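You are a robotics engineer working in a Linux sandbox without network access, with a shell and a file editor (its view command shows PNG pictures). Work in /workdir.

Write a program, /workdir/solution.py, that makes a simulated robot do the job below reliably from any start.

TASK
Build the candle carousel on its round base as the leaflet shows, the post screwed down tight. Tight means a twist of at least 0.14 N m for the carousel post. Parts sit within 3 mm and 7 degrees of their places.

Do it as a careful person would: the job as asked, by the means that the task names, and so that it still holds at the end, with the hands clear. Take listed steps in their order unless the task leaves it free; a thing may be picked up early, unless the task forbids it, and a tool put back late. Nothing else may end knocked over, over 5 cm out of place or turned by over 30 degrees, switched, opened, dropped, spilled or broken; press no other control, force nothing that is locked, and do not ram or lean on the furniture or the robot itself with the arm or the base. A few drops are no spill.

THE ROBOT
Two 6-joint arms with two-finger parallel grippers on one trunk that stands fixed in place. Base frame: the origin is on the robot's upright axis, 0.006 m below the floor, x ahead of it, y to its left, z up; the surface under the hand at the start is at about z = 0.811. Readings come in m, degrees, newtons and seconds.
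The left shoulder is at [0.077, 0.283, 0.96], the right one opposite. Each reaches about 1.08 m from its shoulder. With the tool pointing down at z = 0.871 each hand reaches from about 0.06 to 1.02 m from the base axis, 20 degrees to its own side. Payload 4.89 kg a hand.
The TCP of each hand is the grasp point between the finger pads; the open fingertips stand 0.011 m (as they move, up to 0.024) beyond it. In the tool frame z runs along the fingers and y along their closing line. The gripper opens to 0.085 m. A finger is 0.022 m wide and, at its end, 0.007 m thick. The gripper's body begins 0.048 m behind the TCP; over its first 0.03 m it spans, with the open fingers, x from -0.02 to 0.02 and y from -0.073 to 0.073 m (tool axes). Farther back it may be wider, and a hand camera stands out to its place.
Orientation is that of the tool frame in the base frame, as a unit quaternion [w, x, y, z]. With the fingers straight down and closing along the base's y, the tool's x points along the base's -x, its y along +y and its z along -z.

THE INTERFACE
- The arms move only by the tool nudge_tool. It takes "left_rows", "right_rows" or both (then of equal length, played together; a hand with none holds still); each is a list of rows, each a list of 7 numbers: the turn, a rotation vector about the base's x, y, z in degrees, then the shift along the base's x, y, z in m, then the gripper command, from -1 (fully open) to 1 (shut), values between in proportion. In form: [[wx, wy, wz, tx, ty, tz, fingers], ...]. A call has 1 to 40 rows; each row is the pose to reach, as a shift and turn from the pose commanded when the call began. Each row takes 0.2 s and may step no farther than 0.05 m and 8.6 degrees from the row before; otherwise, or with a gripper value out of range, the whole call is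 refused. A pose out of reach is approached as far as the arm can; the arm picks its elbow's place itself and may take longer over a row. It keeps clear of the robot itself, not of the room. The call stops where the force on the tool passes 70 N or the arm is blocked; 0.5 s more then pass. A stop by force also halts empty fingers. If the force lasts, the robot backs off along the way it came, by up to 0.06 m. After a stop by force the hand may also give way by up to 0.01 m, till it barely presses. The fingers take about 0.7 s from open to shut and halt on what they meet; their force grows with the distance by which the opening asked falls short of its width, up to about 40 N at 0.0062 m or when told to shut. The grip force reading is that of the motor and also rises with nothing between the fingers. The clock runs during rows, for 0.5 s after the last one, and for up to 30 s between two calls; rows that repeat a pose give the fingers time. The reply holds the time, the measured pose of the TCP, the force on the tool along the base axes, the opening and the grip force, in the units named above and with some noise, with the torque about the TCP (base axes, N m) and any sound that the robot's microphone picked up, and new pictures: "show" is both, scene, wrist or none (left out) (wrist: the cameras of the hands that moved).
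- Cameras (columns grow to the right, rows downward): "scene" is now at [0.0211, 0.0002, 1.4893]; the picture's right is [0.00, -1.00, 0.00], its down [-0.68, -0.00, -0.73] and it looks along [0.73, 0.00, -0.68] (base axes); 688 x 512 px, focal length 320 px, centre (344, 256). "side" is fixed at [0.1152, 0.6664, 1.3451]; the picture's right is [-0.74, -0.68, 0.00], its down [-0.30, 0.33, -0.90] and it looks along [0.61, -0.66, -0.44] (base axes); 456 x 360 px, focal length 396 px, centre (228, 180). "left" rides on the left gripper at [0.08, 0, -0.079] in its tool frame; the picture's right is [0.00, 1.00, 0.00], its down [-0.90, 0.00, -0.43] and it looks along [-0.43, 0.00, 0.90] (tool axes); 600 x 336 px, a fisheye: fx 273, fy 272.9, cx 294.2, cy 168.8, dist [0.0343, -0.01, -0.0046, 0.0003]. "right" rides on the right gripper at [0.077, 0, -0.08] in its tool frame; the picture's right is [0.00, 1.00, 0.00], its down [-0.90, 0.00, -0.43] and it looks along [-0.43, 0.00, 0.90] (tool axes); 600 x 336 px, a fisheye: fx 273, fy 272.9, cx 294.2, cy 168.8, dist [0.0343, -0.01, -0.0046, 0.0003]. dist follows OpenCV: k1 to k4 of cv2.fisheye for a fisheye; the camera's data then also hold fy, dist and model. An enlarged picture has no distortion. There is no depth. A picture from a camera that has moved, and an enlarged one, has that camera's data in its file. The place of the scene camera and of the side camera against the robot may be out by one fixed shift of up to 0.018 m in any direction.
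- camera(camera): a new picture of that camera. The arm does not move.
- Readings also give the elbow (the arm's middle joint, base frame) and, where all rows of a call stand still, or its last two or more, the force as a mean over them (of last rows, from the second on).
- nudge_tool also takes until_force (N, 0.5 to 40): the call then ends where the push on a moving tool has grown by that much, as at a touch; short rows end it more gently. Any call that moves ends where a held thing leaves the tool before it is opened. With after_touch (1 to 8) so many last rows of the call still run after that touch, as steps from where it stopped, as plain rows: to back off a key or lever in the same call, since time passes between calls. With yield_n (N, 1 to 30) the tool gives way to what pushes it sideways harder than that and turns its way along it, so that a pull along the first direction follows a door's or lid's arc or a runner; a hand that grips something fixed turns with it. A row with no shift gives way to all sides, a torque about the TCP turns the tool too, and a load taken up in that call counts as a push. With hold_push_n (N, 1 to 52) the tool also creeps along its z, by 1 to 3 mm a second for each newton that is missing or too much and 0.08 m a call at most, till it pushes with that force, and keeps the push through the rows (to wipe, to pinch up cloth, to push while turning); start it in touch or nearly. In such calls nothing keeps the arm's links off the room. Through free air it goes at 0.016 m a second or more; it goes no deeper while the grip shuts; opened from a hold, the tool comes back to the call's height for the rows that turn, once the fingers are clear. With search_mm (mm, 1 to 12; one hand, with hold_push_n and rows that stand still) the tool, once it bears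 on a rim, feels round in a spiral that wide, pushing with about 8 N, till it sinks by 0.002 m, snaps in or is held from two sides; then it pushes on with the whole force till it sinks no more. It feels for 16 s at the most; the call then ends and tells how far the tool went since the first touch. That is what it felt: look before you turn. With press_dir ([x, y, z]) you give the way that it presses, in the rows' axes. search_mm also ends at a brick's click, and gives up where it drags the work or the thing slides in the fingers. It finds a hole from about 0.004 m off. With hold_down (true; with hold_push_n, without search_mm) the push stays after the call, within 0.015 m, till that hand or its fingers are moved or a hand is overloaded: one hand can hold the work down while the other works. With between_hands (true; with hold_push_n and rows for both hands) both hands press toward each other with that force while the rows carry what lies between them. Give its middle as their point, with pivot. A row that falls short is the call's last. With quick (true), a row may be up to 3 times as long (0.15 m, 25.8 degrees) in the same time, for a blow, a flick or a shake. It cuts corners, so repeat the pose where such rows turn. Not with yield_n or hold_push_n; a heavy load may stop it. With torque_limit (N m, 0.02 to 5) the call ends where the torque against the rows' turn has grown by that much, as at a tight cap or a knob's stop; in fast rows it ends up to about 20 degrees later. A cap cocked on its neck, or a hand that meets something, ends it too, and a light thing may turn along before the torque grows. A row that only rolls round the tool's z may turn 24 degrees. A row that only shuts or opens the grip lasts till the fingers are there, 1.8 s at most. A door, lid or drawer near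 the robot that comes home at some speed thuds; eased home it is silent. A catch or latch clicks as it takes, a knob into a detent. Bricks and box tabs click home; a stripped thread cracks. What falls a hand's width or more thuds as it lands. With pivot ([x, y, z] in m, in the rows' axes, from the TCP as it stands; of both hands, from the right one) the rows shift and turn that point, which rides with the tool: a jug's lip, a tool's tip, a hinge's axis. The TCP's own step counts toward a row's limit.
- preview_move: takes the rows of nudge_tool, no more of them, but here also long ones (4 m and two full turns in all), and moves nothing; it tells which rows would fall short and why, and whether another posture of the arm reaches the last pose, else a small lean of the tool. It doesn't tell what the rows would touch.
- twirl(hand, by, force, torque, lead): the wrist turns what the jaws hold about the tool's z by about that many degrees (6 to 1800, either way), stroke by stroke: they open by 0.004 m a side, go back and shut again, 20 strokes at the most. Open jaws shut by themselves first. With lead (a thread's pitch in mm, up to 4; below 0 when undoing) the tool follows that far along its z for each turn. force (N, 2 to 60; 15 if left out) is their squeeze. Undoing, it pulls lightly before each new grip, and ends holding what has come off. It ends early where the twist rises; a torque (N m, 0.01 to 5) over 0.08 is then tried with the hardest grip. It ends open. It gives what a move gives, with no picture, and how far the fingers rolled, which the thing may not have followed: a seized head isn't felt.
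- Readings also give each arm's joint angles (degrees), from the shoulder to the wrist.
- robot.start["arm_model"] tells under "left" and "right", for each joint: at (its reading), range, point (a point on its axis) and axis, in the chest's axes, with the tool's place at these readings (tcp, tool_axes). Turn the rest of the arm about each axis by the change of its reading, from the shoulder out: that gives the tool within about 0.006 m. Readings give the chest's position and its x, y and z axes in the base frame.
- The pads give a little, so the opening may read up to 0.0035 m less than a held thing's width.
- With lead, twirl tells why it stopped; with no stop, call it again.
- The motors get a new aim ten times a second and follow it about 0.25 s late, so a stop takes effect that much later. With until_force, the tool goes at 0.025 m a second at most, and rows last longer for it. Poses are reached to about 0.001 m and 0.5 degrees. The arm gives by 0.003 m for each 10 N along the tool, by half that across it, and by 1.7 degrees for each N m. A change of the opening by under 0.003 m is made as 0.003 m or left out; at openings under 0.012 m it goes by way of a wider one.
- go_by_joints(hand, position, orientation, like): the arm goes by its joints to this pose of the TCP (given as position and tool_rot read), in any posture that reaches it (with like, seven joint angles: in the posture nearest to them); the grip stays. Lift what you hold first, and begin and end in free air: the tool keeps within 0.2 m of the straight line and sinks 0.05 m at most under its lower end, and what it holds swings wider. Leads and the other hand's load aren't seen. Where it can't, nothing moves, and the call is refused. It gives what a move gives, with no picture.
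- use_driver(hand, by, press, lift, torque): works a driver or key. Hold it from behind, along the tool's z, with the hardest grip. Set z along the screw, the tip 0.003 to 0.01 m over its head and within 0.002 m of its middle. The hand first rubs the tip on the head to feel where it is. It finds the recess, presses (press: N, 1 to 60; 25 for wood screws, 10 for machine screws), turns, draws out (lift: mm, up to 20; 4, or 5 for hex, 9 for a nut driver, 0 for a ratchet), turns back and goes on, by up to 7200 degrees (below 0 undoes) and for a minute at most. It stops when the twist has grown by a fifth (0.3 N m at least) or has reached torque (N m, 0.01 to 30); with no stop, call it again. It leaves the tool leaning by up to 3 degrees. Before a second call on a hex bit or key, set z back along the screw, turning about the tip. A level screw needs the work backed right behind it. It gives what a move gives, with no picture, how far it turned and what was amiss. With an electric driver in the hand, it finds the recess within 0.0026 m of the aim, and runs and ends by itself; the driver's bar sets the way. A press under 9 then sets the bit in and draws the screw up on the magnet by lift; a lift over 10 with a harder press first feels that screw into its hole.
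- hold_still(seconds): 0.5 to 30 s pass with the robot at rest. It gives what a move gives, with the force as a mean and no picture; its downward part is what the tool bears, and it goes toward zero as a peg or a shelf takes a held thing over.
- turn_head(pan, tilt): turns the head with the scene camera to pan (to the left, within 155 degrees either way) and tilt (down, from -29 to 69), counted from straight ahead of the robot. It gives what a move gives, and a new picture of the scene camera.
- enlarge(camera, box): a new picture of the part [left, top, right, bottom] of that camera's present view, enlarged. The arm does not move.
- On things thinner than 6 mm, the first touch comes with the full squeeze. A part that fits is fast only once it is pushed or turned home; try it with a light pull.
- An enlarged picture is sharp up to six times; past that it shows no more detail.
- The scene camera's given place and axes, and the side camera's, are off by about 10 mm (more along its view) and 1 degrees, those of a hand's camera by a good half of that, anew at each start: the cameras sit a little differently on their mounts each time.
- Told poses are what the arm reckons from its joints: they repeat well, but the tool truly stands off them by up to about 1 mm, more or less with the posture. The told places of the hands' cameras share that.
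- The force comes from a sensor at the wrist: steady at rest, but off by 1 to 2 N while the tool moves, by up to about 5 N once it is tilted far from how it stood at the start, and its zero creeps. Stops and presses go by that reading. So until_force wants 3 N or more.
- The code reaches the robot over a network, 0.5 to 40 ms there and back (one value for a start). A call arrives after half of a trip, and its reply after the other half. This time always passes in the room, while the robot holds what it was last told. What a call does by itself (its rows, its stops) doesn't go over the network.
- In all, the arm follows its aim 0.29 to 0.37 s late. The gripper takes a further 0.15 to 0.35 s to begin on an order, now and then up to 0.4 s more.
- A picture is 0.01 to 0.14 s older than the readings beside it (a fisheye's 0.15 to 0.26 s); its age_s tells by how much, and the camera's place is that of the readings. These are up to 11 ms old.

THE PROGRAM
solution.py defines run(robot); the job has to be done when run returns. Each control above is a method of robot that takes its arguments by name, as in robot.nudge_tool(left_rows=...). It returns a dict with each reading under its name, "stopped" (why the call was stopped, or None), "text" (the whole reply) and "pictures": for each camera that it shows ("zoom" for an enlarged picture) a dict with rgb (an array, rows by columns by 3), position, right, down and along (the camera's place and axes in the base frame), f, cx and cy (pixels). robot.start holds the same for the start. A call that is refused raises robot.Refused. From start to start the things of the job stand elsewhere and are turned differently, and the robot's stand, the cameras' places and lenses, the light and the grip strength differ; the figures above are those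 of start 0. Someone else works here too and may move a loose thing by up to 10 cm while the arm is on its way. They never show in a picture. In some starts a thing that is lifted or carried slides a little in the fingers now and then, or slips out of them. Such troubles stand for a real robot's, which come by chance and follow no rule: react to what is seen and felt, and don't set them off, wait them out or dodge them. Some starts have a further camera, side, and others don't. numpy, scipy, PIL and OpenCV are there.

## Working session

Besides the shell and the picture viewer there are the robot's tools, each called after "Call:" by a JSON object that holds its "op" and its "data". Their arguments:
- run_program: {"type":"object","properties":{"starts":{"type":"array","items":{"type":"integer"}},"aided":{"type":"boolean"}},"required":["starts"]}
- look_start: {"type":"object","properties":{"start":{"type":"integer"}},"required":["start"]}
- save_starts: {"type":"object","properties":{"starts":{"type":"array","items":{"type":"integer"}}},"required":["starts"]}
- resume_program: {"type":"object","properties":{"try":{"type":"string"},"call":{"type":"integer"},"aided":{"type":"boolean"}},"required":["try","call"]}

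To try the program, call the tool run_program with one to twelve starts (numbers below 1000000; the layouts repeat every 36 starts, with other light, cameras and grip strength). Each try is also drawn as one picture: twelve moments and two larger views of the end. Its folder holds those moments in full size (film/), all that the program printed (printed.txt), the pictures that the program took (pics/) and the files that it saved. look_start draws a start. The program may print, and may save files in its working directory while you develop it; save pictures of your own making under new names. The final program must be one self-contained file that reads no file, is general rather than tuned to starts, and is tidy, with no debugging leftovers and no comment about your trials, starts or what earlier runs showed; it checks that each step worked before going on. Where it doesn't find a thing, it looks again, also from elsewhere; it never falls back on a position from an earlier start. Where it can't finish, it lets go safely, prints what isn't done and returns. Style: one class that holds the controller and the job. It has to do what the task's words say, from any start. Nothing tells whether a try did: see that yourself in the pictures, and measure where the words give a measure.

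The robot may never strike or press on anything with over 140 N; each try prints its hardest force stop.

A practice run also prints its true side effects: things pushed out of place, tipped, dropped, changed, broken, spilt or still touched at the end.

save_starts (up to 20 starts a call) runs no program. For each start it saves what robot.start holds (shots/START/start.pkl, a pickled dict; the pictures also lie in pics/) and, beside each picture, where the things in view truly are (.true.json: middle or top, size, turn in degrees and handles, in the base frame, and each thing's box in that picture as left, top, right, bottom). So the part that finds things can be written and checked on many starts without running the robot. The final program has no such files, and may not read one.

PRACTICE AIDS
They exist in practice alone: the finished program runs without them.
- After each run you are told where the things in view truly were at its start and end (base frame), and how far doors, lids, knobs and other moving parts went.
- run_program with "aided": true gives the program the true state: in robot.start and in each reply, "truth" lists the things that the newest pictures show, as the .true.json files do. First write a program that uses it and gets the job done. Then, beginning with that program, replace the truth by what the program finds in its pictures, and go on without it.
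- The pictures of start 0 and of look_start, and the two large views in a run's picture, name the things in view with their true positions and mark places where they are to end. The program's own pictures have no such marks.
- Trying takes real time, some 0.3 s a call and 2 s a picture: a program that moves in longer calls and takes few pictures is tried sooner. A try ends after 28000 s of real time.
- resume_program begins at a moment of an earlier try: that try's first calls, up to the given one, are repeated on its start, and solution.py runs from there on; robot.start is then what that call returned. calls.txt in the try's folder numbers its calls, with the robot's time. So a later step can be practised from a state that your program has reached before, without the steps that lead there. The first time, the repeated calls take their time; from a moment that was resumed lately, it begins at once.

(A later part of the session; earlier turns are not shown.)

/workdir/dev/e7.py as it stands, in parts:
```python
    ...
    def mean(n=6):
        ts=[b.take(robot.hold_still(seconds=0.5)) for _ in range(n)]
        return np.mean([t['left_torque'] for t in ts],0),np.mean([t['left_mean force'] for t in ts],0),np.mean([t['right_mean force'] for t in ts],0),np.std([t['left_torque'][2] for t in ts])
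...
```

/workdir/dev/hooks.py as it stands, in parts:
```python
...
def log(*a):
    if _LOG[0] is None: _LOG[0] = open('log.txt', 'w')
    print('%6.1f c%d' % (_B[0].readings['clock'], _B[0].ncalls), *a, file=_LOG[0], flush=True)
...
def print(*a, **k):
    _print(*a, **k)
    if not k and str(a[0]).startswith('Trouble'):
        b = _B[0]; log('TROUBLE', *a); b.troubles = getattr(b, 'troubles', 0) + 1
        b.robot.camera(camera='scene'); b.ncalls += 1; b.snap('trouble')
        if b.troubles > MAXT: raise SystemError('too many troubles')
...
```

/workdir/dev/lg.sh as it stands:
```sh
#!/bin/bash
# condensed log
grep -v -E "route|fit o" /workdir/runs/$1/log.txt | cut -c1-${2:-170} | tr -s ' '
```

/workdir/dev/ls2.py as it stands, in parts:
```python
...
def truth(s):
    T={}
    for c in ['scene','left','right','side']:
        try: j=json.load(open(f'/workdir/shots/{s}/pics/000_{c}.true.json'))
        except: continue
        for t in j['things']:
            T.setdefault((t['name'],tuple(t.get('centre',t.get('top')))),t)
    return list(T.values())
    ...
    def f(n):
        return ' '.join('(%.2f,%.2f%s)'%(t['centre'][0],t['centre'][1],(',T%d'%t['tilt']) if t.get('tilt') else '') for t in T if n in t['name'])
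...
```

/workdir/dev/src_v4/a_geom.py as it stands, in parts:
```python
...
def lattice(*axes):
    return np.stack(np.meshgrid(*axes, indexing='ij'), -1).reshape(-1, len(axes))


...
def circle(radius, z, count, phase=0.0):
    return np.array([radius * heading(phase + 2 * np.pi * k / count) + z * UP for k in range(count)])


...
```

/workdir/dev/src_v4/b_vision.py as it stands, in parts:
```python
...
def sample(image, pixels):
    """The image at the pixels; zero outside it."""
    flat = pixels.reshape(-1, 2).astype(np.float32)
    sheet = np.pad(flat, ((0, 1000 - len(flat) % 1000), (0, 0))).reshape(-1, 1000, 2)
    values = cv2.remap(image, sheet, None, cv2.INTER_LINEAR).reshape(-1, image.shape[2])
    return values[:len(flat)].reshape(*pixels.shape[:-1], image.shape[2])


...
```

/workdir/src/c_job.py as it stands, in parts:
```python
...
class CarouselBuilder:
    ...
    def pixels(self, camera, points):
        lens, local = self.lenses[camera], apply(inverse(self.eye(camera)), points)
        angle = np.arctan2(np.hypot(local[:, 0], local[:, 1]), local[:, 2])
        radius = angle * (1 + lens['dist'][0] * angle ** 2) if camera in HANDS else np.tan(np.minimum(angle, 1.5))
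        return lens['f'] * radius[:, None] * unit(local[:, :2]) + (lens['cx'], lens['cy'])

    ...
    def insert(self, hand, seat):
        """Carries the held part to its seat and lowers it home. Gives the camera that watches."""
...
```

```bash
cd /workdir && sed -n 150,224p src/a_geom.py; cat > dev/wb.py <<'E'
import sys,pickle,os
sys.path.insert(0,'/workdir/dev')
exec(''.join(open('/workdir/src/'+f).read() for f in ('a_geom.py','b_vision.py','c_job.py')))
from ls2 import truth
np.set_printoptions(precision=2,suppress=True,linewidth=200)
class Rob: pass
def feat(c):
    r,g,b=np.moveaxis(np.log(np.asarray(c,float)+10),-1,0); return np.stack([r-g,b-g,np.maximum(np.maximum(r,g),b)],-1)
STARTS=sorted(int(n) for n in os.listdir('/workdir/shots'))
def load(n):
    r=Rob(); r.start=dict(pickle.load(open(f'/workdir/shots/{n}/start.pkl','rb'))); return CarouselBuilder(r)
def at(b,cam,pts):
    px=b.pixels(cam,pts); im=b.lenses[cam]['rgb']; ok=(px>8).all(1)&(px<np.array(im.shape[1::-1])-8).all(1)
    if ok.mean()<0.9: return np.full(3,np.nan)
    return np.median(feat(sample(im.astype(np.float32),px[ok])),0)
if __name__=='__main__':
  D={}
  for n in STARTS:
    b=load(n); T={t['name']:t for t in truth(n)}
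    for cam in ('scene','left','right'):
        d={}
        for key,name,r,dz in (('white','carousel platform',0.024,-0.009),('pine','carousel base',0.035,-0.001)):
            d[key]=at(b,cam,np.array(T[name]['centre'])+circle(r,dz,24)) if name in T else np.full(3,np.nan)
        im=b.lenses[cam]['rgb']; f=feat(cv2.blur(im,(3,3))).reshape(-1,3)
        d['all']=f.mean(0)
        pts=lattice(np.arange(.5,.8,.01),np.arange(-.35,.45,.01),[.81]); px=b.pixels(cam,pts); ok=(px>8).all(1)&(px<np.array(im.shape[1::-1])-8).all(1)
        d['table']=np.median(feat(sample(im.astype(np.float32),px[ok])),0)
        c=np.zeros(2)
        for w in (.25,.18,.12,.12,.12):
            m=(f[:,2]>4.9)&(f[:,2]<5.55)&(np.linalg.norm(f[:,:2]-c,axis=1)<w)
            if m.sum()>50: c=np.median(f[m,:2],0)
        d['grey']=np.r_[c,m.mean()]
        D[n,cam]=d
  pickle.dump(D,open('/workdir/dev/wb.pkl','wb'))
  for cam in ('scene','left','right'):
    A={k:np.array([D[n,cam][k] for n in STARTS]) for k in d}
    print(cam)
    for k in A: print('  ',k,'n',np.isfinite(A[k][:,0]).sum(),'med',np.nanmedian(A[k],0),'sd',np.nanstd(A[k],0),'2%',np.nanpercentile(A[k],2,0),'98%',np.nanpercentile(A[k],98,0))
    for k in ('white','pine'):
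        for ref in ('all','table','grey','pine'):
            x=A[k]-A[ref]; print('     ',k,'-',ref,np.nanmedian(x,0),'sd',np.nanstd(x,0),'mad',1.48*np.nanmedian(abs(x-np.nanmedian(x,0)),0))
  print(D[111,'scene'])
E
python dev/wb.py
```

```text
    for plate in plates:
        face = unit(np.cross(plate[1] - plate[0], plate[2] - plate[1]))
        strokes.extend((a, b, face) for a, b in itertools.pairwise(plate))
    for a, b, face in strokes:
        edges.extend([a + t * (b - a), unit(b - a), face] for t in spread(length(b - a), grain / 2))
    skin = np.array(skin) * MM
    return Record(cones=np.reshape(cones, (-1, 6)) * MM, own_cones=len(cones) - len(envelope),
                  flanks=np.reshape(flanks, (-1, 5)) * MM, edges=np.reshape(edges, (-1, 3, 3)) * MM,
                  boxes=np.reshape(boxes, (-1, 2, 3)) * MM, skin=skin, low=skin.min(0), high=skin.max(0),
                  middle=(skin.min(0) + skin.max(0)) / 2 * (UP if solids else 1),
                  any_turn=180 / symmetry if symmetry else 0,
                  paint={colour: np.array(points, float) * MM for colour, points in (paint or {}).items()})


def on_axis(*heights):
    return [(0, 0, z) for z in heights]


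def fan_blade(angle):
    across = np.cos(27.8 * DEG) * heading(angle + np.pi / 2) + np.sin(27.8 * DEG) * UP
    corners = [(18, -3.3), (70, -16), (75, -8), (75, 8), (70, 16), (18, 3.3)]
    return np.array([radius * heading(angle) + width * across + 10 * UP for radius, width in corners])


CUPS = circle(67, 24, 4, np.pi / 4)
PEGS = circle(31, 6, 3)
RACKED, RACK_FLOOR = ('candle', 'sleeve'), 6 * MM
LEAFLET_FACE = [(0, -210, 2), (0, 210, 2), (150, 210, 265), (150, -210, 265), (0, -210, 2)]

SHAPES = {
    'base': make_shape(
        [turned([(82, 0), (84.8, 3.8), (84.8, 16), (80.8, 24), (0, 24)], [(84.8, 3.8), (84.8, 16), (80.8, 24)]),
         turned([(2.8, 24), (2.8, 33)]),
         *(turned([(11.65, 24), (11.65, 40.5)], [(11.65, 24), (11.65, 40.5), (8.35, 40.5)], at) for at in CUPS)],
        paint={'pine': [*circle(30, 24, 4), *circle(68, 24, 4)]}, symmetry=4),
    'post': make_shape(
        [turned([(13.9, 0), (13.9, 26), (10, 30), (2.97, 30), (2.97, 183.8), (1.8, 185)],
                [(13.9, 0), (13.9, 26), (10, 30), (2.97, 183.8), (1.8, 185)])],
        paint={'walnut': on_axis(3, 8, 13), 'brass': on_axis(70, 100, 130, 160)}),
    'platform': make_shape(
        [turned([(45.9, 0), (45.9, 6), (9, 6), (9, 22)], [(45.9, 0), (45.9, 6), (9, 6), (9, 22), (3.35, 21.5)]),
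         *(turned([(2.9, 6), (2.9, 15), (1.9, 16)], [(2.9, 6), (2.9, 15)], at) for at in PEGS)],
        paint={'white': [*circle(36, 6, 3, np.pi / 3), *circle(22, 6, 3, np.pi / 3), (0, 0, 8)]}, symmetry=3),
    'tree': make_shape(
        [turned([(10.85, 0), (10.85, 13.2), (13.4, 13.2), (13.4, 21.2), (8.5, 31.1), (11.45, 31.1), (5.5, 44.1),
                 (8, 44.1), (1.2, 60)], [(10.85, 0), (13.4, 13.2), (11.45, 31.1), (8, 44.1), (1.2, 60)])],
        paint={'green': on_axis(20, 26, 33, 40, 47)}),
    'sleeve': make_shape(
        [turned([(8.45, 0), (8.45, 98)], [(8.45, 0), (8.45, 98), (3.45, 97.5)])],
        paint={'beech': on_axis(32, 45, 58, 71, 84)}),
    'candle': make_shape(
        [turned([(7.9, 0), (7.9, 70), (2.6, 76.3), (0.7, 76.3), (0.7, 81)], [(7.9, 0), (7.9, 70), (2.6, 76.3)])],
        paint={'red': on_axis(30, 40, 50, 60, 68)}),
    'fan wheel': make_shape(
        [turned([(13.85, 16), (13.85, 19.2), (8.9, 22), (8.9, 35.3), (3.8, 40)], [(13.85, 19.2), (8.9, 35.3)])],
        plates=[fan_blade(k * np.pi / 4) for k in range(8)],
        envelope=[turned([(size, 10 - size / 1.6), (size, 10 + size / 1.6)], at=at)
                  for radius, size in ((30, 6), (46, 10), (62, 14.5)) for at in circle(radius, 0, 8)],
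        paint={'pine': circle(58, 11, 8), 'walnut': on_axis(20, 26, 32)}, symmetry=8),
    'holder': make_shape(envelope=[turned([(23, 0), (23, 24), (12, 24)])]),
    'leaflet': make_shape(
        boxes=[((x, -210, 1.77 * x), (193, 210, 1.77 * (x + 10))) for x in range(0, 150, 10)],
        lines=list(itertools.pairwise(LEAFLET_FACE)), grain=20,
        paint={'white': [(x, y, 1.77 * x) for x in (15, 60, 100) for y in (-190, -55, 55, 190)]}),
    'record player': make_shape(
        boxes=[((-25, -5, 0), (330, 420, 90)), ((20, 25, 90), (330, 200, 135))], grain=20,
        lines=[((10, 0, 4), (300, 0, 4)), ((15, 12, 80), (300, 12, 80)), ((10, 15, 80), (10, 120, 80))],
        paint={'cream': [(x, 0, 45) for x in (30, 110, 190, 270)], 'slate': [(40, 26, 80), (130, 26, 80)]}),
    'phone': make_shape(
        boxes=[((-105, -100, 0), (105, 100, 75)), ((-35, -100, 75), (105, 100, 115))], grain=20,
        lines=[((-100, -85, 0), (-100, 85, 0)), ((-90, 95, 0), (90, 95, 0))],
        paint={'slate': [(-85, -70, 20), (-85, 0, 20), (-85, 70, 20), (0, 92, 20), (80, 92, 30), (70, 40, 70)]}),
}

# Each colour's middle and width in log(red / green), log(blue / green) and log(brightness).
scene
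   white n 116 med [-0.05  0.02  5.36] sd [0.06 0.05 0.17] 2% [-0.1  -0.2   4.78] 98% [0.17 0.06 5.52]
   pine n 116 med [ 0.17 -0.32  5.23] sd [0.03 0.04 0.08] 2% [ 0.12 -0.39  5.1 ] 98% [ 0.23 -0.23  5.38]
   all n 116 med [ 0.07 -0.26  4.77] sd [0.05 0.06 0.07] 2% [-0.01 -0.36  4.62] 98% [ 0.15 -0.15  4.91]
   table n 116 med [ 0.32 -0.39  4.84] sd [0.09 0.13 0.11] 2% [ 0.14 -0.63  4.66] 98% [ 0.45 -0.19  5.05]
   grey n 116 med [-0.04  0.02  0.21] sd [0.04 0.03 0.04] 2% [-0.08 -0.07  0.14] 98% [0.06 0.06 0.28]
      white - all [-0.11  0.27  0.57] sd [0.07 0.08 0.15] mad [0.05 0.06 0.11]
      white - table [-0.35  0.41  0.48] sd [0.1  0.13 0.17] mad [0.12 0.15 0.14]
      white - grey [-0.01  0.    5.14] sd [0.06 0.06 0.16] mad [0.01 0.02 0.12]
      white - pine [-0.22  0.34  0.12] sd [0.06 0.06 0.15] mad [0.01 0.03 0.12]
      pine - all [ 0.1  -0.07  0.45] sd [0.04 0.06 0.05] mad [0.04 0.06 0.05]
      pine - table [-0.15  0.07  0.39] sd [0.08 0.12 0.06] mad [0.11 0.13 0.06]
      pine - grey [ 0.21 -0.34  5.02] sd [0.02 0.04 0.08] mad [0.01 0.03 0.08]
      pine - pine [0. 0. 0.] sd [0. 0. 0.] mad [0. 0. 0.]
left
   white n 37 med [-0.05  0.03  5.47] sd [0.03 0.02 0.12] 2% [-0.11 -0.01  5.08] 98% [0.01 0.09 5.58]
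   pine n 116 med [ 0.15 -0.25  5.31] sd [0.03 0.05 0.11] 2% [ 0.07 -0.35  5.04] 98% [ 0.21 -0.16  5.5 ]
   all n 116 med [ 0.09 -0.21  4.65] sd [0.03 0.04 0.1 ] 2% [ 0.03 -0.29  4.48] 98% [ 0.15 -0.14  4.8 ]
   table n 116 med [ 0.17 -0.23  4.93] sd [0.04 0.07 0.1 ] 2% [ 0.09 -0.35  4.74] 98% [ 0.26 -0.06  5.11]
   grey n 116 med [-0.04  0.02  0.12] sd [0.03 0.03 0.03] 2% [-0.1  -0.08  0.07] 98% [0.01 0.06 0.19]
      white - all [-0.15  0.25  0.78] sd [0.03 0.04 0.12] mad [0.02 0.04 0.09]
      white - table [-0.22  0.27  0.53] sd [0.05 0.08 0.12] mad [0.05 0.07 0.07]
      white - grey [-0.01  0.02  5.36] sd [0.03 0.05 0.12] mad [0.03 0.02 0.07]
      white - pine [-0.21  0.3   0.16] sd [0.04 0.05 0.17] mad [0.03 0.06 0.06]
      pine - all [ 0.06 -0.04  0.66] sd [0.02 0.05 0.1 ] mad [0.02 0.05 0.08]
      pine - table [-0.02 -0.03  0.39] sd [0.03 0.06 0.08] mad [0.02 0.06 0.05]
      pine - grey [ 0.2  -0.27  5.19] sd [0.03 0.05 0.11] mad [0.02 0.05 0.08]
      pine - pine [0. 0. 0.] sd [0. 0. 0.] mad [0. 0. 0.]
right
   white n 115 med [-0.05  0.02  5.45] sd [0.03 0.02 0.23] 2% [-0.1  -0.01  4.72] 98% [-0.    0.06  5.58]
   pine n 115 med [ 0.16 -0.28  5.33] sd [0.03 0.04 0.08] 2% [ 0.1  -0.35  5.17] 98% [ 0.22 -0.2   5.51]
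   all n 116 med [ 0.13 -0.24  4.81] sd [0.03 0.04 0.09] 2% [ 0.06 -0.33  4.62] 98% [ 0.2  -0.18  4.98]
   table n 116 med [ 0.26 -0.33  4.93] sd [0.06 0.07 0.08] 2% [ 0.13 -0.43  4.78] 98% [ 0.36 -0.16  5.12]
   grey n 116 med [-0.03  0.01  0.19] sd [0.03 0.04 0.04] 2% [-0.08 -0.1   0.13] 98% [0.03 0.04 0.28]
      white - all [-0.18  0.27  0.64] sd [0.02 0.03 0.23] mad [0.02 0.03 0.06]
      white - table [-0.31  0.35  0.51] sd [0.05 0.07 0.23] mad [0.06 0.06 0.08]
      white - grey [-0.02  0.01  5.26] sd [0.02 0.04 0.23] mad [0.01 0.01 0.1 ]
      white - pine [-0.21  0.3   0.11] sd [0.02 0.04 0.23] mad [0.02 0.04 0.07]
      pine - all [ 0.03 -0.05  0.53] sd [0.02 0.05 0.04] mad [0.02 0.04 0.04]
      pine - table [-0.1   0.04  0.4 ] sd [0.05 0.08 0.04] mad [0.06 0.08 0.04]
      pine - grey [ 0.19 -0.29  5.15] sd [0.03 0.07 0.1 ] mad [0.02 0.04 0.1 ]
      pine - pine [0. 0. 0.] sd [0. 0. 0.] mad [0. 0. 0.]
{'white': array([-0.22,  0.1 ,  5.53]), 'pine': array([ 0.01, -0.23,  5.15]), 'all': array([-0.13, -0.1 ,  4.76]), 'table': array([ 0.03, -0.15,  4.82]), 'grey': array([-0.19,  0.1 ,  0.24])}
```

```bash
cd /workdir && cat > dev/wb2.py <<'E'
exec(open('/workdir/dev/wb.py').read().split("if __name__")[0])
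D=pickle.load(open('/workdir/dev/wb.pkl','rb'))
rows=[]
for n in STARTS:
    st=pickle.load(open(f'/workdir/shots/{n}/start.pkl','rb'))
    for cam in ('scene','left','right'):
        im=st['pictures'][cam]['rgb']; g=im.mean(2).astype(np.float32)
        a,b=cv2.GaussianBlur(g,(0,0),0.8),cv2.GaussianBlur(g,(0,0),2.0)
        mag=lambda x:np.hypot(cv2.Sobel(x,-1,1,0),cv2.Sobel(x,-1,0,1))
        sharp=np.percentile(mag(a),99)/np.percentile(mag(b),99)
        grain=np.median(abs(g-cv2.GaussianBlur(g,(0,0),1.0))[mag(b)<8])
        f=feat(cv2.blur(im,(3,3))).reshape(-1,3); f=f[(f[:,2]>5.0)&(f[:,2]<5.55)]
        H,ex,ey=np.histogram2d(f[:,0],f[:,1],bins=80,range=[(-.4,.4)]*2); H=cv2.GaussianBlur(H,(0,0),2.0)
        X,Y=np.meshgrid(ex[:-1]+.005,ey[:-1]+.005,indexing='ij')
        i=(H*np.exp(-((X+.04)**2+(Y-.02)**2)/2/.13**2)).argmax()
        rows.append((n,cam,sharp,grain,g.mean(),X.flat[i],Y.flat[i]))
for cam in ('scene','left','right'):
    R=[r for r in rows if r[1]==cam]; print(cam)
    for k,name in enumerate(('sharp','grain','mean','rg','bg'),2):
        S=sorted(R,key=lambda r:r[k]); print('  ',name,' '.join('%d:%.2f'%(r[0],r[k]) for r in S[:4]),'| %.2f |'%S[len(S)//2][k],' '.join('%d:%.2f'%(r[0],r[k]) for r in S[-4:]))
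    for k in ('white','pine'):
        x=np.array([D[r[0],cam][k][:2]-r[5:7] for r in R]); raw=np.array([D[r[0],cam][k][:2] for r in R])
        print('  ',k,np.nanmedian(x,0),'mad',100*1.48*np.nanmedian(abs(x-np.nanmedian(x,0)),0),'raw',100*1.48*np.nanmedian(abs(raw-np.nanmedian(raw,0)),0),'p95',np.nanpercentile(abs(x-np.nanmedian(x,0)),95,0),'max',np.nanmax(abs(x-np.nanmedian(x,0)),0))
E
python dev/wb2.py
```

```text
scene
   sharp 701067:1.77 701061:1.77 32:1.79 1017:1.80 | 1.94 | 1036:2.07 701079:2.08 51054:2.08 1024:2.09
   grain 51042:0.39 11:0.40 701075:0.41 30:0.41 | 0.71 | 51044:1.23 1034:1.26 701064:1.27 1039:1.29
   mean 5:75.74 10:88.84 1035:89.19 1026:90.15 | 104.03 | 1012:119.08 15:120.52 1027:121.10 28:136.01
   rg 111:-0.19 1018:-0.10 6:-0.09 19:-0.09 | -0.04 | 701063:0.01 701079:0.01 51052:0.02 1014:0.05
   bg 7:-0.04 1014:-0.03 1026:-0.03 1027:-0.03 | 0.02 | 701068:0.07 25:0.08 51055:0.08 111:0.09
   white [-0. -0.] mad [1.11 1.76] raw [2.5  2.43] p95 [0.07 0.06] max [0.41 0.36]
   pine [ 0.22 -0.35] mad [1.01 2.38] raw [2.23 3.19] p95 [0.02 0.07] max [0.04 0.09]
left
   sharp 1010:1.47 8:1.47 2:1.51 1029:1.52 | 1.73 | 17:1.90 51044:1.90 701063:1.91 15:1.94
   grain 1018:0.34 0:0.36 11:0.37 1038:0.38 | 0.64 | 1005:1.11 1014:1.11 51058:1.15 701077:1.17
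   mean 1037:76.12 3:78.17 701065:78.62 17:79.32 | 94.44 | 51058:110.79 51048:116.43 1032:117.95 1027:166.94
   rg 1034:-0.15 25:-0.14 6:-0.11 1012:-0.11 | -0.06 | 701065:-0.01 1025:0.01 1026:0.01 701063:0.01
   bg 18:-0.03 1026:-0.03 19:-0.02 28:-0.02 | 0.02 | 16:0.08 1034:0.08 51055:0.08 1031:0.08
   white [-0.    0.01] mad [1.84 1.78] raw [2.54 2.95] p95 [0.06 0.04] max [0.09 0.07]
   pine [ 0.21 -0.28] mad [2.03 5.67] raw [3.11 6.11] p95 [0.04 0.08] max [0.12 0.1 ]
right
   sharp 1009:1.50 1039:1.51 701068:1.51 20:1.51 | 1.72 | 17:1.87 701066:1.88 23:1.93 51051:2.00
   grain 701068:0.36 701064:0.36 51049:0.36 1030:0.36 | 0.69 | 20:1.15 16:1.15 701072:1.18 5:1.19
   mean 11:85.69 1030:86.69 111:87.13 1014:93.91 | 111.32 | 1002:130.89 701076:132.26 51055:133.07 1010:151.66
   rg 1033:-0.16 3:-0.11 1005:-0.09 1009:-0.08 | -0.04 | 16:0.02 1026:0.02 1038:0.02 1010:0.02
   bg 1010:-0.11 1038:-0.11 16:-0.08 1024:-0.07 | 0.02 | 701060:0.04 701071:0.04 3:0.05 1036:0.14
   white [-0.01  0.01] mad [0.69 0.7 ] raw [2.28 1.79] p95 [0.03 0.03] max [0.04 0.09]
   pine [ 0.2 -0.3] mad [1.52 3.39] raw [2.45 3.7 ] p95 [0.04 0.08] max [0.1  0.17]
```

```bash
cd /workdir && python - <<'E'
import cv2,numpy as np
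L=[(1027,'left'),(1010,'right'),(1033,'right'),(1036,'right'),(1034,'left'),(1038,'right'),(28,'scene'),(5,'scene'),(1014,'scene')]
ims=[]
for n,c in L:
    im=cv2.resize(cv2.imread(f'shots/{n}/pics/000_{c}.png'),(460,300),interpolation=cv2.INTER_AREA); cv2.putText(im,f'{n} {c}',(4,16),0,.5,(255,0,255),2); ims.append(im)
cv2.imwrite('dev/a.png',np.vstack([np.hstack(ims[i:i+3]) for i in (0,3,6)]))
E
```

```text
(no output)
```

View /workdir/dev/a.png

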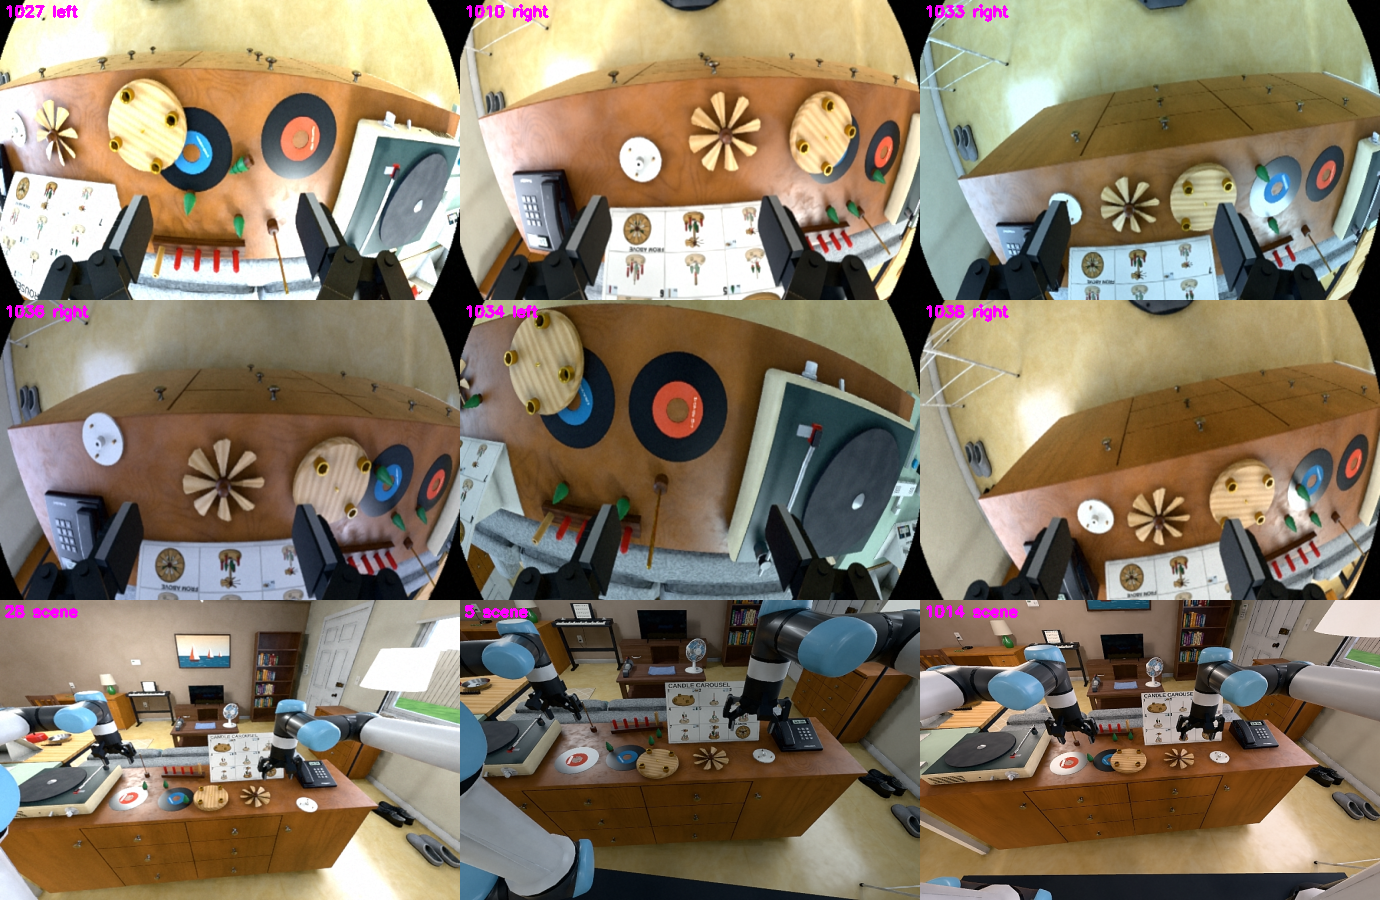

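```bash
cd /workdir && cat > dev/wb3.py <<'E'
exec(open('/workdir/dev/wb.py').read().split("if __name__")[0])
D=pickle.load(open('/workdir/dev/wb.pkl','rb'))
def mode(f,lo,hi,prior,blur=2.0):
    a,b=np.percentile(f[:,2],(lo,hi)); f=f[(f[:,2]>=a)&(f[:,2]<=b)]
    H,ex,ey=np.histogram2d(f[:,0],f[:,1],bins=80,range=[(-.4,.4)]*2); H=cv2.GaussianBlur(H,(0,0),blur)
    X,Y=np.meshgrid(ex[:-1]+.005,ey[:-1]+.005,indexing='ij')
    i=(H*np.exp(-((X+.04)**2+(Y-.02)**2)/2/prior**2)).argmax(); return np.array([X.flat[i],Y.flat[i]])
def bluest(f,lo,q0,q1):
    f=f[f[:,2]>=np.percentile(f[:,2],lo)]; k=f[:,1]-0.3*f[:,0]*0; a,b=np.percentile(k,(q0,q1)); return np.median(f[(k>=a)&(k<=b),:2],0)
E={'raw':lambda f:np.zeros(2),'m50':lambda f:mode(f,50,100,.13),'m70':lambda f:mode(f,70,100,.13),'m50p1':lambda f:mode(f,50,100,.10),'m60b3':lambda f:mode(f,60,100,.11,3),'all':lambda f:f.mean(0)[:2],'b':lambda f:bluest(f,60,85,97),'b2':lambda f:bluest(f,70,85,98)}
R={}
for n in STARTS:
    st=pickle.load(open(f'/workdir/shots/{n}/start.pkl','rb'))
    for cam in ('scene','left','right'):
        f=feat(cv2.blur(st['pictures'][cam]['rgb'],(3,3))[::2,::2]).reshape(-1,3)
        for e in E: R[n,cam,e]=E[e](f)
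for cam in ('scene','left','right'):
    print(cam)
    for e in E:
        s=''
        for k in ('pine','white'):
            x=np.array([D[n,cam][k][:2]-R[n,cam,e] if D[n,cam][k][2]>(5.0 if k=='pine' else 5.2) else [np.nan]*2 for n in STARTS]); m=np.nanmedian(x,0); x=abs(x-m)
            s+=f' {k} {m} p90 {np.nanpercentile(x,90,0)} max {np.nanmax(x,0)} {[STARTS[i] for i in np.nanargmax(x,0)]}'
        print('  %6s'%e,s)
E
python dev/wb3.py
```

```text
scene
     raw  pine [ 0.17 -0.32] p90 [0.04 0.07] max [0.16 0.11] [111, 7] white [-0.05  0.02] p90 [0.05 0.03] max [0.17 0.08] [111, 111]
     m50  pine [ 0.21 -0.34] p90 [0.02 0.05] max [0.05 0.09] [1004, 1010] white [-0.01  0.  ] p90 [0.02 0.03] max [0.05 0.06] [51047, 51047]
     m70  pine [ 0.22 -0.35] p90 [0.02 0.06] max [0.04 0.09] [51053, 1010] white [-0. -0.] p90 [0.02 0.03] max [0.05 0.05] [51047, 51047]
   m50p1  pine [ 0.21 -0.34] p90 [0.02 0.05] max [0.05 0.09] [1004, 1010] white [-0.01  0.  ] p90 [0.02 0.02] max [0.05 0.06] [51047, 51047]
   m60b3  pine [ 0.21 -0.34] p90 [0.02 0.05] max [0.04 0.08] [1004, 2] white [-0.01 -0.  ] p90 [0.02 0.02] max [0.05 0.05] [51047, 51047]
     all  pine [ 0.1  -0.07] p90 [0.06 0.1 ] max [0.07 0.15] [1005, 1010] white [-0.12  0.28] p90 [0.06 0.08] max [0.07 0.1 ] [701077, 701077]
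       b  pine [ 0.62 -0.51] p90 [0.36 0.11] max [0.38 0.17] [28, 51044] white [ 0.39 -0.17] p90 [0.36 0.11] max [0.38 0.13] [701067, 1024]
      b2  pine [ 0.62 -0.52] p90 [0.16 0.08] max [0.38 0.18] [701067, 51044] white [ 0.4  -0.18] p90 [0.19 0.06] max [0.38 0.12] [25, 1016]
left
     raw  pine [ 0.15 -0.25] p90 [0.05 0.08] max [0.15 0.11] [1027, 1003] white [-0.05  0.03] p90 [0.04 0.03] max [0.09 0.06] [25, 25]
     m50  pine [ 0.21 -0.28] p90 [0.03 0.07] max [0.2 0.1] [1027, 1003] white [0.   0.01] p90 [0.03 0.03] max [0.06 0.04] [701076, 1039]
     m70  pine [ 0.2  -0.27] p90 [0.03 0.07] max [0.21 0.1 ] [1027, 35] white [-0.01  0.01] p90 [0.02 0.02] max [0.07 0.05] [701076, 1039]
   m50p1  pine [ 0.21 -0.28] p90 [0.03 0.07] max [0.2 0.1] [1027, 35] white [0.   0.01] p90 [0.03 0.03] max [0.06 0.04] [701076, 1039]
   m60b3  pine [ 0.2  -0.27] p90 [0.03 0.07] max [0.2 0.1] [1027, 1003] white [-0.    0.01] p90 [0.02 0.02] max [0.06 0.05] [701076, 1039]
     all  pine [ 0.06 -0.04] p90 [0.04 0.08] max [0.12 0.1 ] [1027, 1038] white [-0.16  0.26] p90 [0.03 0.06] max [0.09 0.09] [1027, 1010]
       b  pine [ 0.22 -0.29] p90 [0.03 0.07] max [0.22 0.1 ] [1027, 1003] white [ 0.01 -0.  ] p90 [0.03 0.03] max [0.06 0.04] [701076, 1039]
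      b2  pine [ 0.21 -0.29] p90 [0.03 0.07] max [0.21 0.1 ] [1027, 1003] white [ 0.01 -0.  ] p90 [0.03 0.03] max [0.06 0.04] [701076, 1039]
right
     raw  pine [ 0.16 -0.28] p90 [0.05 0.07] max [0.17 0.19] [1033, 1036] white [-0.05  0.02] p90 [0.04 0.03] max [0.07 0.13] [3, 1036]
     m50  pine [ 0.2 -0.3] p90 [0.03 0.06] max [0.1  0.17] [1002, 16] white [-0.01  0.01] p90 [0.01 0.01] max [0.04 0.08] [16, 16]
     m70  pine [ 0.2 -0.3] p90 [0.02 0.06] max [0.1  0.08] [1002, 6] white [-0.01  0.01] p90 [0.01 0.01] max [0.03 0.03] [51040, 51040]
   m50p1  pine [ 0.2 -0.3] p90 [0.03 0.06] max [0.1  0.13] [1002, 1033] white [-0.01  0.01] p90 [0.01 0.01] max [0.03 0.03] [51040, 51040]
   m60b3  pine [ 0.2 -0.3] p90 [0.02 0.06] max [0.1  0.13] [1002, 1033] white [-0.01  0.01] p90 [0.01 0.01] max [0.03 0.03] [51040, 51040]
     all  pine [ 0.03 -0.05] p90 [0.03 0.08] max [0.09 0.14] [1002, 1002] white [-0.18  0.27] p90 [0.03 0.04] max [0.05 0.06] [17, 1038]
       b  pine [ 0.21 -0.31] p90 [0.03 0.06] max [0.11 0.1 ] [1002, 16] white [-0.01 -0.  ] p90 [0.01 0.01] max [0.03 0.04] [51040, 51040]
      b2  pine [ 0.21 -0.31] p90 [0.03 0.06] max [0.11 0.09] [1002, 16] white [-0.01 -0.  ] p90 [0.01 0.01] max [0.03 0.03] [51055, 51040]
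```

```bash
cd /workdir && awk '$1>1380 && $1<1430' runs/033_start111/log.txt | cut -c1-190 | tr -s ' ' | grep -v "fit o"; sed -n 430,445p runs/033_start111/calls.txt; ls runs/033_start111/film; sed -n '/^def posture/,/^def arm_bodies/p' src/a_geom.py
```

```text
1382.9 c430 clasp right w 26.0 of 26.8 24.8 [1.5, 0.0, 1.5]
1384.9 c431 route right [549. 10. 910.] lean 82@-58 cam@132 legs 2 room 13 cpu 0.1
1390.7 c432 route left [ 616. 214. 1053.] lean 38@60 cam@60 legs 1 room 38 cpu 0.0
1390.7 c432 route left [ 616. 214. 1053.] lean 38@60 cam@60 legs 1 room 38 cpu 0.0
1396.1 c435 COMPARE tree held off [ 1.4 2.4 29.7] t[1.2 0.8] y37 inhand change [-0.4 -0.5 -0.4] t[ 1.9 -0.3] y-0
1399.7 c437 ! nudge_tool stopped in row 3 (right hand): the arm was blocked; the commanded pose is now the measured one []
1401.2 c438 ! nudge_tool stopped in row 4 (right hand): the arm was blocked; the commanded pose is now the measured one []
1403.6 c442 COMPARE tree held off [ 0.2 0.2 12.9] t[0. 0.2] y37 inhand change [-0.3 0.1 0.2] t[-0.1 0.1] y0
1412.3 c445 LOWER tree bears at -0.4 [-0.2 0.2 -0.4] t[-0. 0.3] y37 [0.7, -2.6, -3.9] True
1412.3 c447 COMPARE tree held off [ 0.2 -0. 0.5] t[1.1 3. ] y38 inhand change [ 0.4 -0.1 -0.3] t[0.1 0. ] y-0
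1417.9 c451 COMPARE tree FREE off [ 0.2 -0.1 -0. ] t[-0.2 -0.2] y38 inhand change [-0.3 0. 0.7] t[-0.7 -0.5] y-0
1417.9 c451 STEP 8 fit sleeve 1 of 1
1417.9 c451 PLAN sleeve right cost 1.08 take [708. -55. 914.] lean 40@-160 cam@-159 cpu 0.6
1421.1 c452 route right [660. -72. 976.] lean 40@-160 cam@-159 legs 2 room 27 cpu 0.0
1427.6 c455 TROUBLE Trouble: the sleeve is not where it was.
1427.6 c456 STOCK ['sleeve']
1427.6 c456 route left [ 400. 450. 1200.] lean 0@-90 cam@180 legs 1 room 38 cpu 0.0
430 1382.9 s nudge_tool
431 1384.9 s nudge_tool
432 1390.7 s nudge_tool
433 1396.1 s nudge_tool
434 1396.3 s enlarge
435 1396.7 s enlarge
436 1398.4 s nudge_tool
437 1399.7 s nudge_tool
438 1401.2 s nudge_tool
439 1402.4 s nudge_tool
440 1403.6 s nudge_tool
441 1403.8 s enlarge
442 1404.2 s enlarge
443 1406.1 s nudge_tool
444 1407.3 s nudge_tool
445 1412.3 s nudge_tool
00_0s.png
01_68s.png
02_143s.png
03_193s.png
04_293s.png
05_491s.png
06_653s.png
07_926s.png
08_1268s.png
09_1412s.png
10_1590s.png
11_1832s.png
def posture(hand, tool):
    """The arm's joints for a tool pose, elbow up and well within their ranges, or None."""
    shoulder, along = shoulder_of(hand), tool[:3, 2]
    wrist = tool[:3, 3] - TOOL_LENGTH * along
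    radius = length((wrist - shoulder)[:2])
    if radius < 0.25:
        return None
    yaw = bearing(wrist - shoulder) + SIDE[hand] * np.arcsin(WRIST_OFFSET / radius)
    ahead, across = heading(yaw), heading(yaw + np.pi / 2)
    roll = np.arctan2(-tool[:3, 0] @ across, tool[:3, 1] @ across)
    knuckle = wrist - WRIST_LINK * unit((along @ ahead) * UP - along[2] * ahead)
    out, height = (knuckle - shoulder) @ ahead, knuckle[2] - shoulder[2]
    span = np.hypot(out, height)
    fold = abs(along @ across)
    if fold > 0.92 or abs(roll) > 168 * DEG or out < 0.12 or not 0.22 < span < 0.808:
        return None
    pitch = np.arctan2(height, out) + np.arccos((span ** 2 + UPPER_ARM ** 2 - FOREARM ** 2) / (2 * span * UPPER_ARM))
    elbow = shoulder + UPPER_ARM * (np.cos(pitch) * ahead + np.sin(pitch) * UP)
    inward = -SIDE[hand] * WRIST_OFFSET * across
    links = [(shoulder + inward, elbow + inward, 60), (elbow, knuckle - inward, 48),
             (knuckle - inward, knuckle, 43), (knuckle, wrist, 43), (wrist, wrist + 0.01 * along, 43)]
    strain = max(abs(roll) - 110 * DEG, 0) + max(span - 0.77, 0) / 0.04 + max(fold - 0.8, 0) / 0.06
    return Record(yaw=yaw, roll=roll, strain=strain, links=links)


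def arm_bodies(joints, tool, opening):
```

View /workdir/runs/033_start111/film/09_1412s.png

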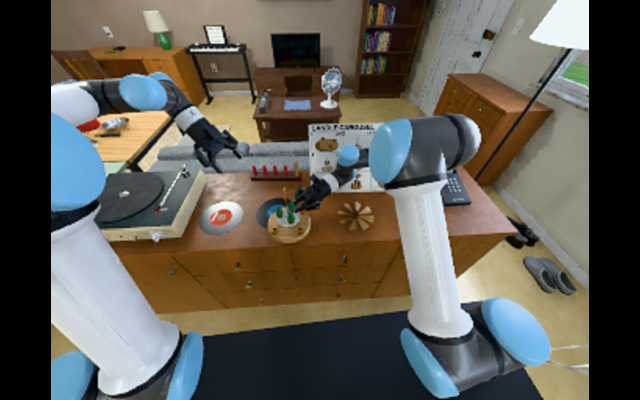

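```bash
cd /workdir && sed -n '/^def arm_bodies/,$p' src/a_geom.py; sed -n '/^def fingertip/,/^def posture/p' src/a_geom.py; for r in 85 86 105 127 74; do echo == $r; dev/lg.sh 033_start$r 130 | grep -B3 -A1 TROUBLE | grep -v -E "STOCK \[|^--|STEP" | cut -c1-110; done
```

```text
def arm_bodies(joints, tool, opening):
    fingers, gripper = gripper_shapes(round(opening / MM))
    things = [Record(kind='fingers', shape=fingers, pose=tool), Record(kind='gripper', shape=gripper, pose=tool)]
    for a, b, radius in joints.links if joints else ():
        things.append(Record(kind='link', shape=link_shape(round(length(b - a) / MM), radius),
                             pose=frame(a, swing(UP, unit(b - a)))))
    return things


def between(hand, start, goal, step, turn_step):
    """Tool poses along the straight line to the goal, turning the way round that the last joint allows."""
    def coordinates(tool):
        tilt = swing(UP, -tool[:3, 2])
        azimuth = bearing(frame(turn=-tilt)[:3, :3] @ tool[:3, 0])
        joints = posture(hand, tool)
        near = np.pi + (joints.yaw + joints.roll if joints else bearing(tool[:3, 3] - shoulder_of(hand)))
        return np.r_[tool[:3, 3], tilt, near + wrap(azimuth - near)]

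    first, change = coordinates(start), coordinates(goal) - coordinates(start)
    count = int(np.ceil(max(length(change[:3]) / step, length(change[3:]) / turn_step, 1e-3)))
    path = first + np.linspace(0, 1, count + 1)[1:, None] * change
    return [frame(point[:3], point[3:6]) @ tool_frame(point[6], 0) for point in path]


def fingertip(opening):
    """How far the fingertips stand beyond the TCP at this opening."""
    return np.sqrt(0.057 ** 2 - (opening / 2 - 0.0054) ** 2) - 0.0326


@functools.cache
def gripper_shapes(opening_mm):
    """The fingers, and the rest of the gripper with its camera, in the tool frame."""
    pad, tip = opening_mm / 2, fingertip(opening_mm * MM) / MM

    def pair(half_width, inner, outer, back, front):
        return [((-half_width, inner, back), (half_width, outer, front)),
                ((-half_width, -outer, back), (half_width, -inner, front))]

    fingers = pair(11, pad, pad + 7.5, tip - 38, tip) + pair(7.5, pad, pad + 13.5, tip - 40, tip - 6)
    links = (pair(13.5, pad, pad + 33, tip - 58, tip - 38) + pair(18, pad / 2 + 2, pad / 2 + 54, -50, tip - 56)
             + pair(20, 0, 42, -100, -48) + pair(14, 42, 64 + pad / 5, -96, -48))
    fittings = [((-55, -22, -122), (-28, 22, -83)), ((62, -15, -118), (101, 15, -79)), ((35, -7, -129), (75, 7, -101))]
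    return (make_shape(boxes=fingers, grain=12),
            make_shape([turned([(39, -200), (39, -97)])], boxes=links + fittings, grain=20))


@functools.cache
def link_shape(span_mm, radius_mm):
    return make_shape([turned([(0, -55), (radius_mm, -55), (radius_mm, span_mm + 55), (0, span_mm + 55)])], grain=25)


def posture(hand, tool):
== 85
 421.1 c207 COMPARE platform FREE off [-0.3 -0.2 -0.1] t[-0.1 -0.2] y100 inhand change [-0.2 -0. 0. ] t[0. 0.1
 421.1 c207 PLAN tree left cost 0.17 take [539. 269. 834.] lean 3@-107 cam@-107 cpu 1.9
 438.7 c211 TROUBLE Trouble: the tree is not where it was.
 584.6 c287 COMPARE tree held off [ 0.4 -0.1 0.2] t[1.5 1.4] y140 inhand change [ 0.1 -0.1 -0.5] t[-0.2 0.2] y
 589.8 c291 COMPARE tree FREE off [ 0.3 0. -0.3] t[ 0. -0.3] y140 inhand change [-0.1 -0.2 0.8] t[ 0.1 -0. ] y
 589.8 c291 TROUBLE Trouble: there is no tree that a hand can take.
 602.3 c299 STOCK done cpu 2.2 {} [('leaflet', '[708. -37.6 804. ] t[0. 0.] y6', 0.86), ('record player', '[43
 602.3 c299 TROUBLE Trouble: there is no tree that a hand can take.
 614.3 c308 PLAN tree left cost 20.60 take [460. 277. 835.] lean 2@-66 cam@114 cpu 1.6
 635.4 c315 clasp left w 26.7 of 26.8 35.6 [-0.8, -0.7, 0.2]
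 637.4 c316 TROUBLE Trouble: the tree cannot be seated as it is held.
== 86
 319.1 c153 PLAN platform right cost 1.65 take [ 630. -328. 837.] lean 38@137 cam@137 cpu 0.5
 338.9 c161 clasp right w 16.8 of 18.0 32.0 [-1.2, 0.0, 0.9]
 341.0 c162 ! nudge_tool stopped in row 6 (right hand): the held thing left the tool; the commanded pose is no
 341.0 c162 TROUBLE Trouble: the platform slipped out of the fingers.
 566.8 c272 PLAN tree left cost 22.85 take [761. 163. 832.] lean 2@-34 cam@146 cpu 0.6
 588.2 c280 clasp left w 26.0 of 26.8 32.5 [-1.0, 0.1, -0.1]
 590.2 c281 TROUBLE Trouble: the tree cannot be seated as it is held.
 611.4 c293 PLAN tree left cost 21.35 take [734. 436. 830.] lean 2@-94 cam@-94 cpu 0.4
 629.4 c299 clasp left w 26.0 of 26.8 32.5 [-0.7, 0.2, 0.0]
 631.4 c300 TROUBLE Trouble: the tree cannot be seated as it is held.
 651.2 c312 STOCK done cpu 1.8 {} [('leaflet', '[ 736.2 -147.9 803.4] t[0. 0.] y7', 0.82), ('record player', '
 651.2 c312 TROUBLE Trouble: there is no tree that a hand can take.
== 105
 449.7 c221 COMPARE platform FREE off [ 0.2 -0.1 -0.2] t[-0.1 0. ] y62 inhand change [ 0.3 0.3 -0.1] t[-0. 0.1
 449.7 c221 PLAN tree right cost -0.97 take [491. 344. 831.] lean 46@161 cam@-19 cpu 1.0
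 460.7 c223 TROUBLE Trouble: the right hand has no free way.
== 127
 586.1 c270 PLAN tree left cost 20.87 take [653. 348. 839.] lean 2@-52 cam@128 cpu 0.8
 607.4 c278 clasp left w 26.4 of 26.8 26.6 [-0.3, 0.2, 1.2]
 609.5 c279 TROUBLE Trouble: the tree cannot be seated as it is held.
== 74
 928.3 c455 PLAN fan wheel left cost 0.40 take [554. 57. 845.] lean 0@-6 cam@159 cpu 0.2
 952.7 c464 clasp left w 17.8 of 17.8 40.6 [0.4, -0.4, 0.1]
 954.9 c465 ! nudge_tool stopped in row 6 (left hand): the held thing left the tool; the commanded pose is now
 954.9 c465 TROUBLE Trouble: the fan wheel slipped out of the fingers.
```

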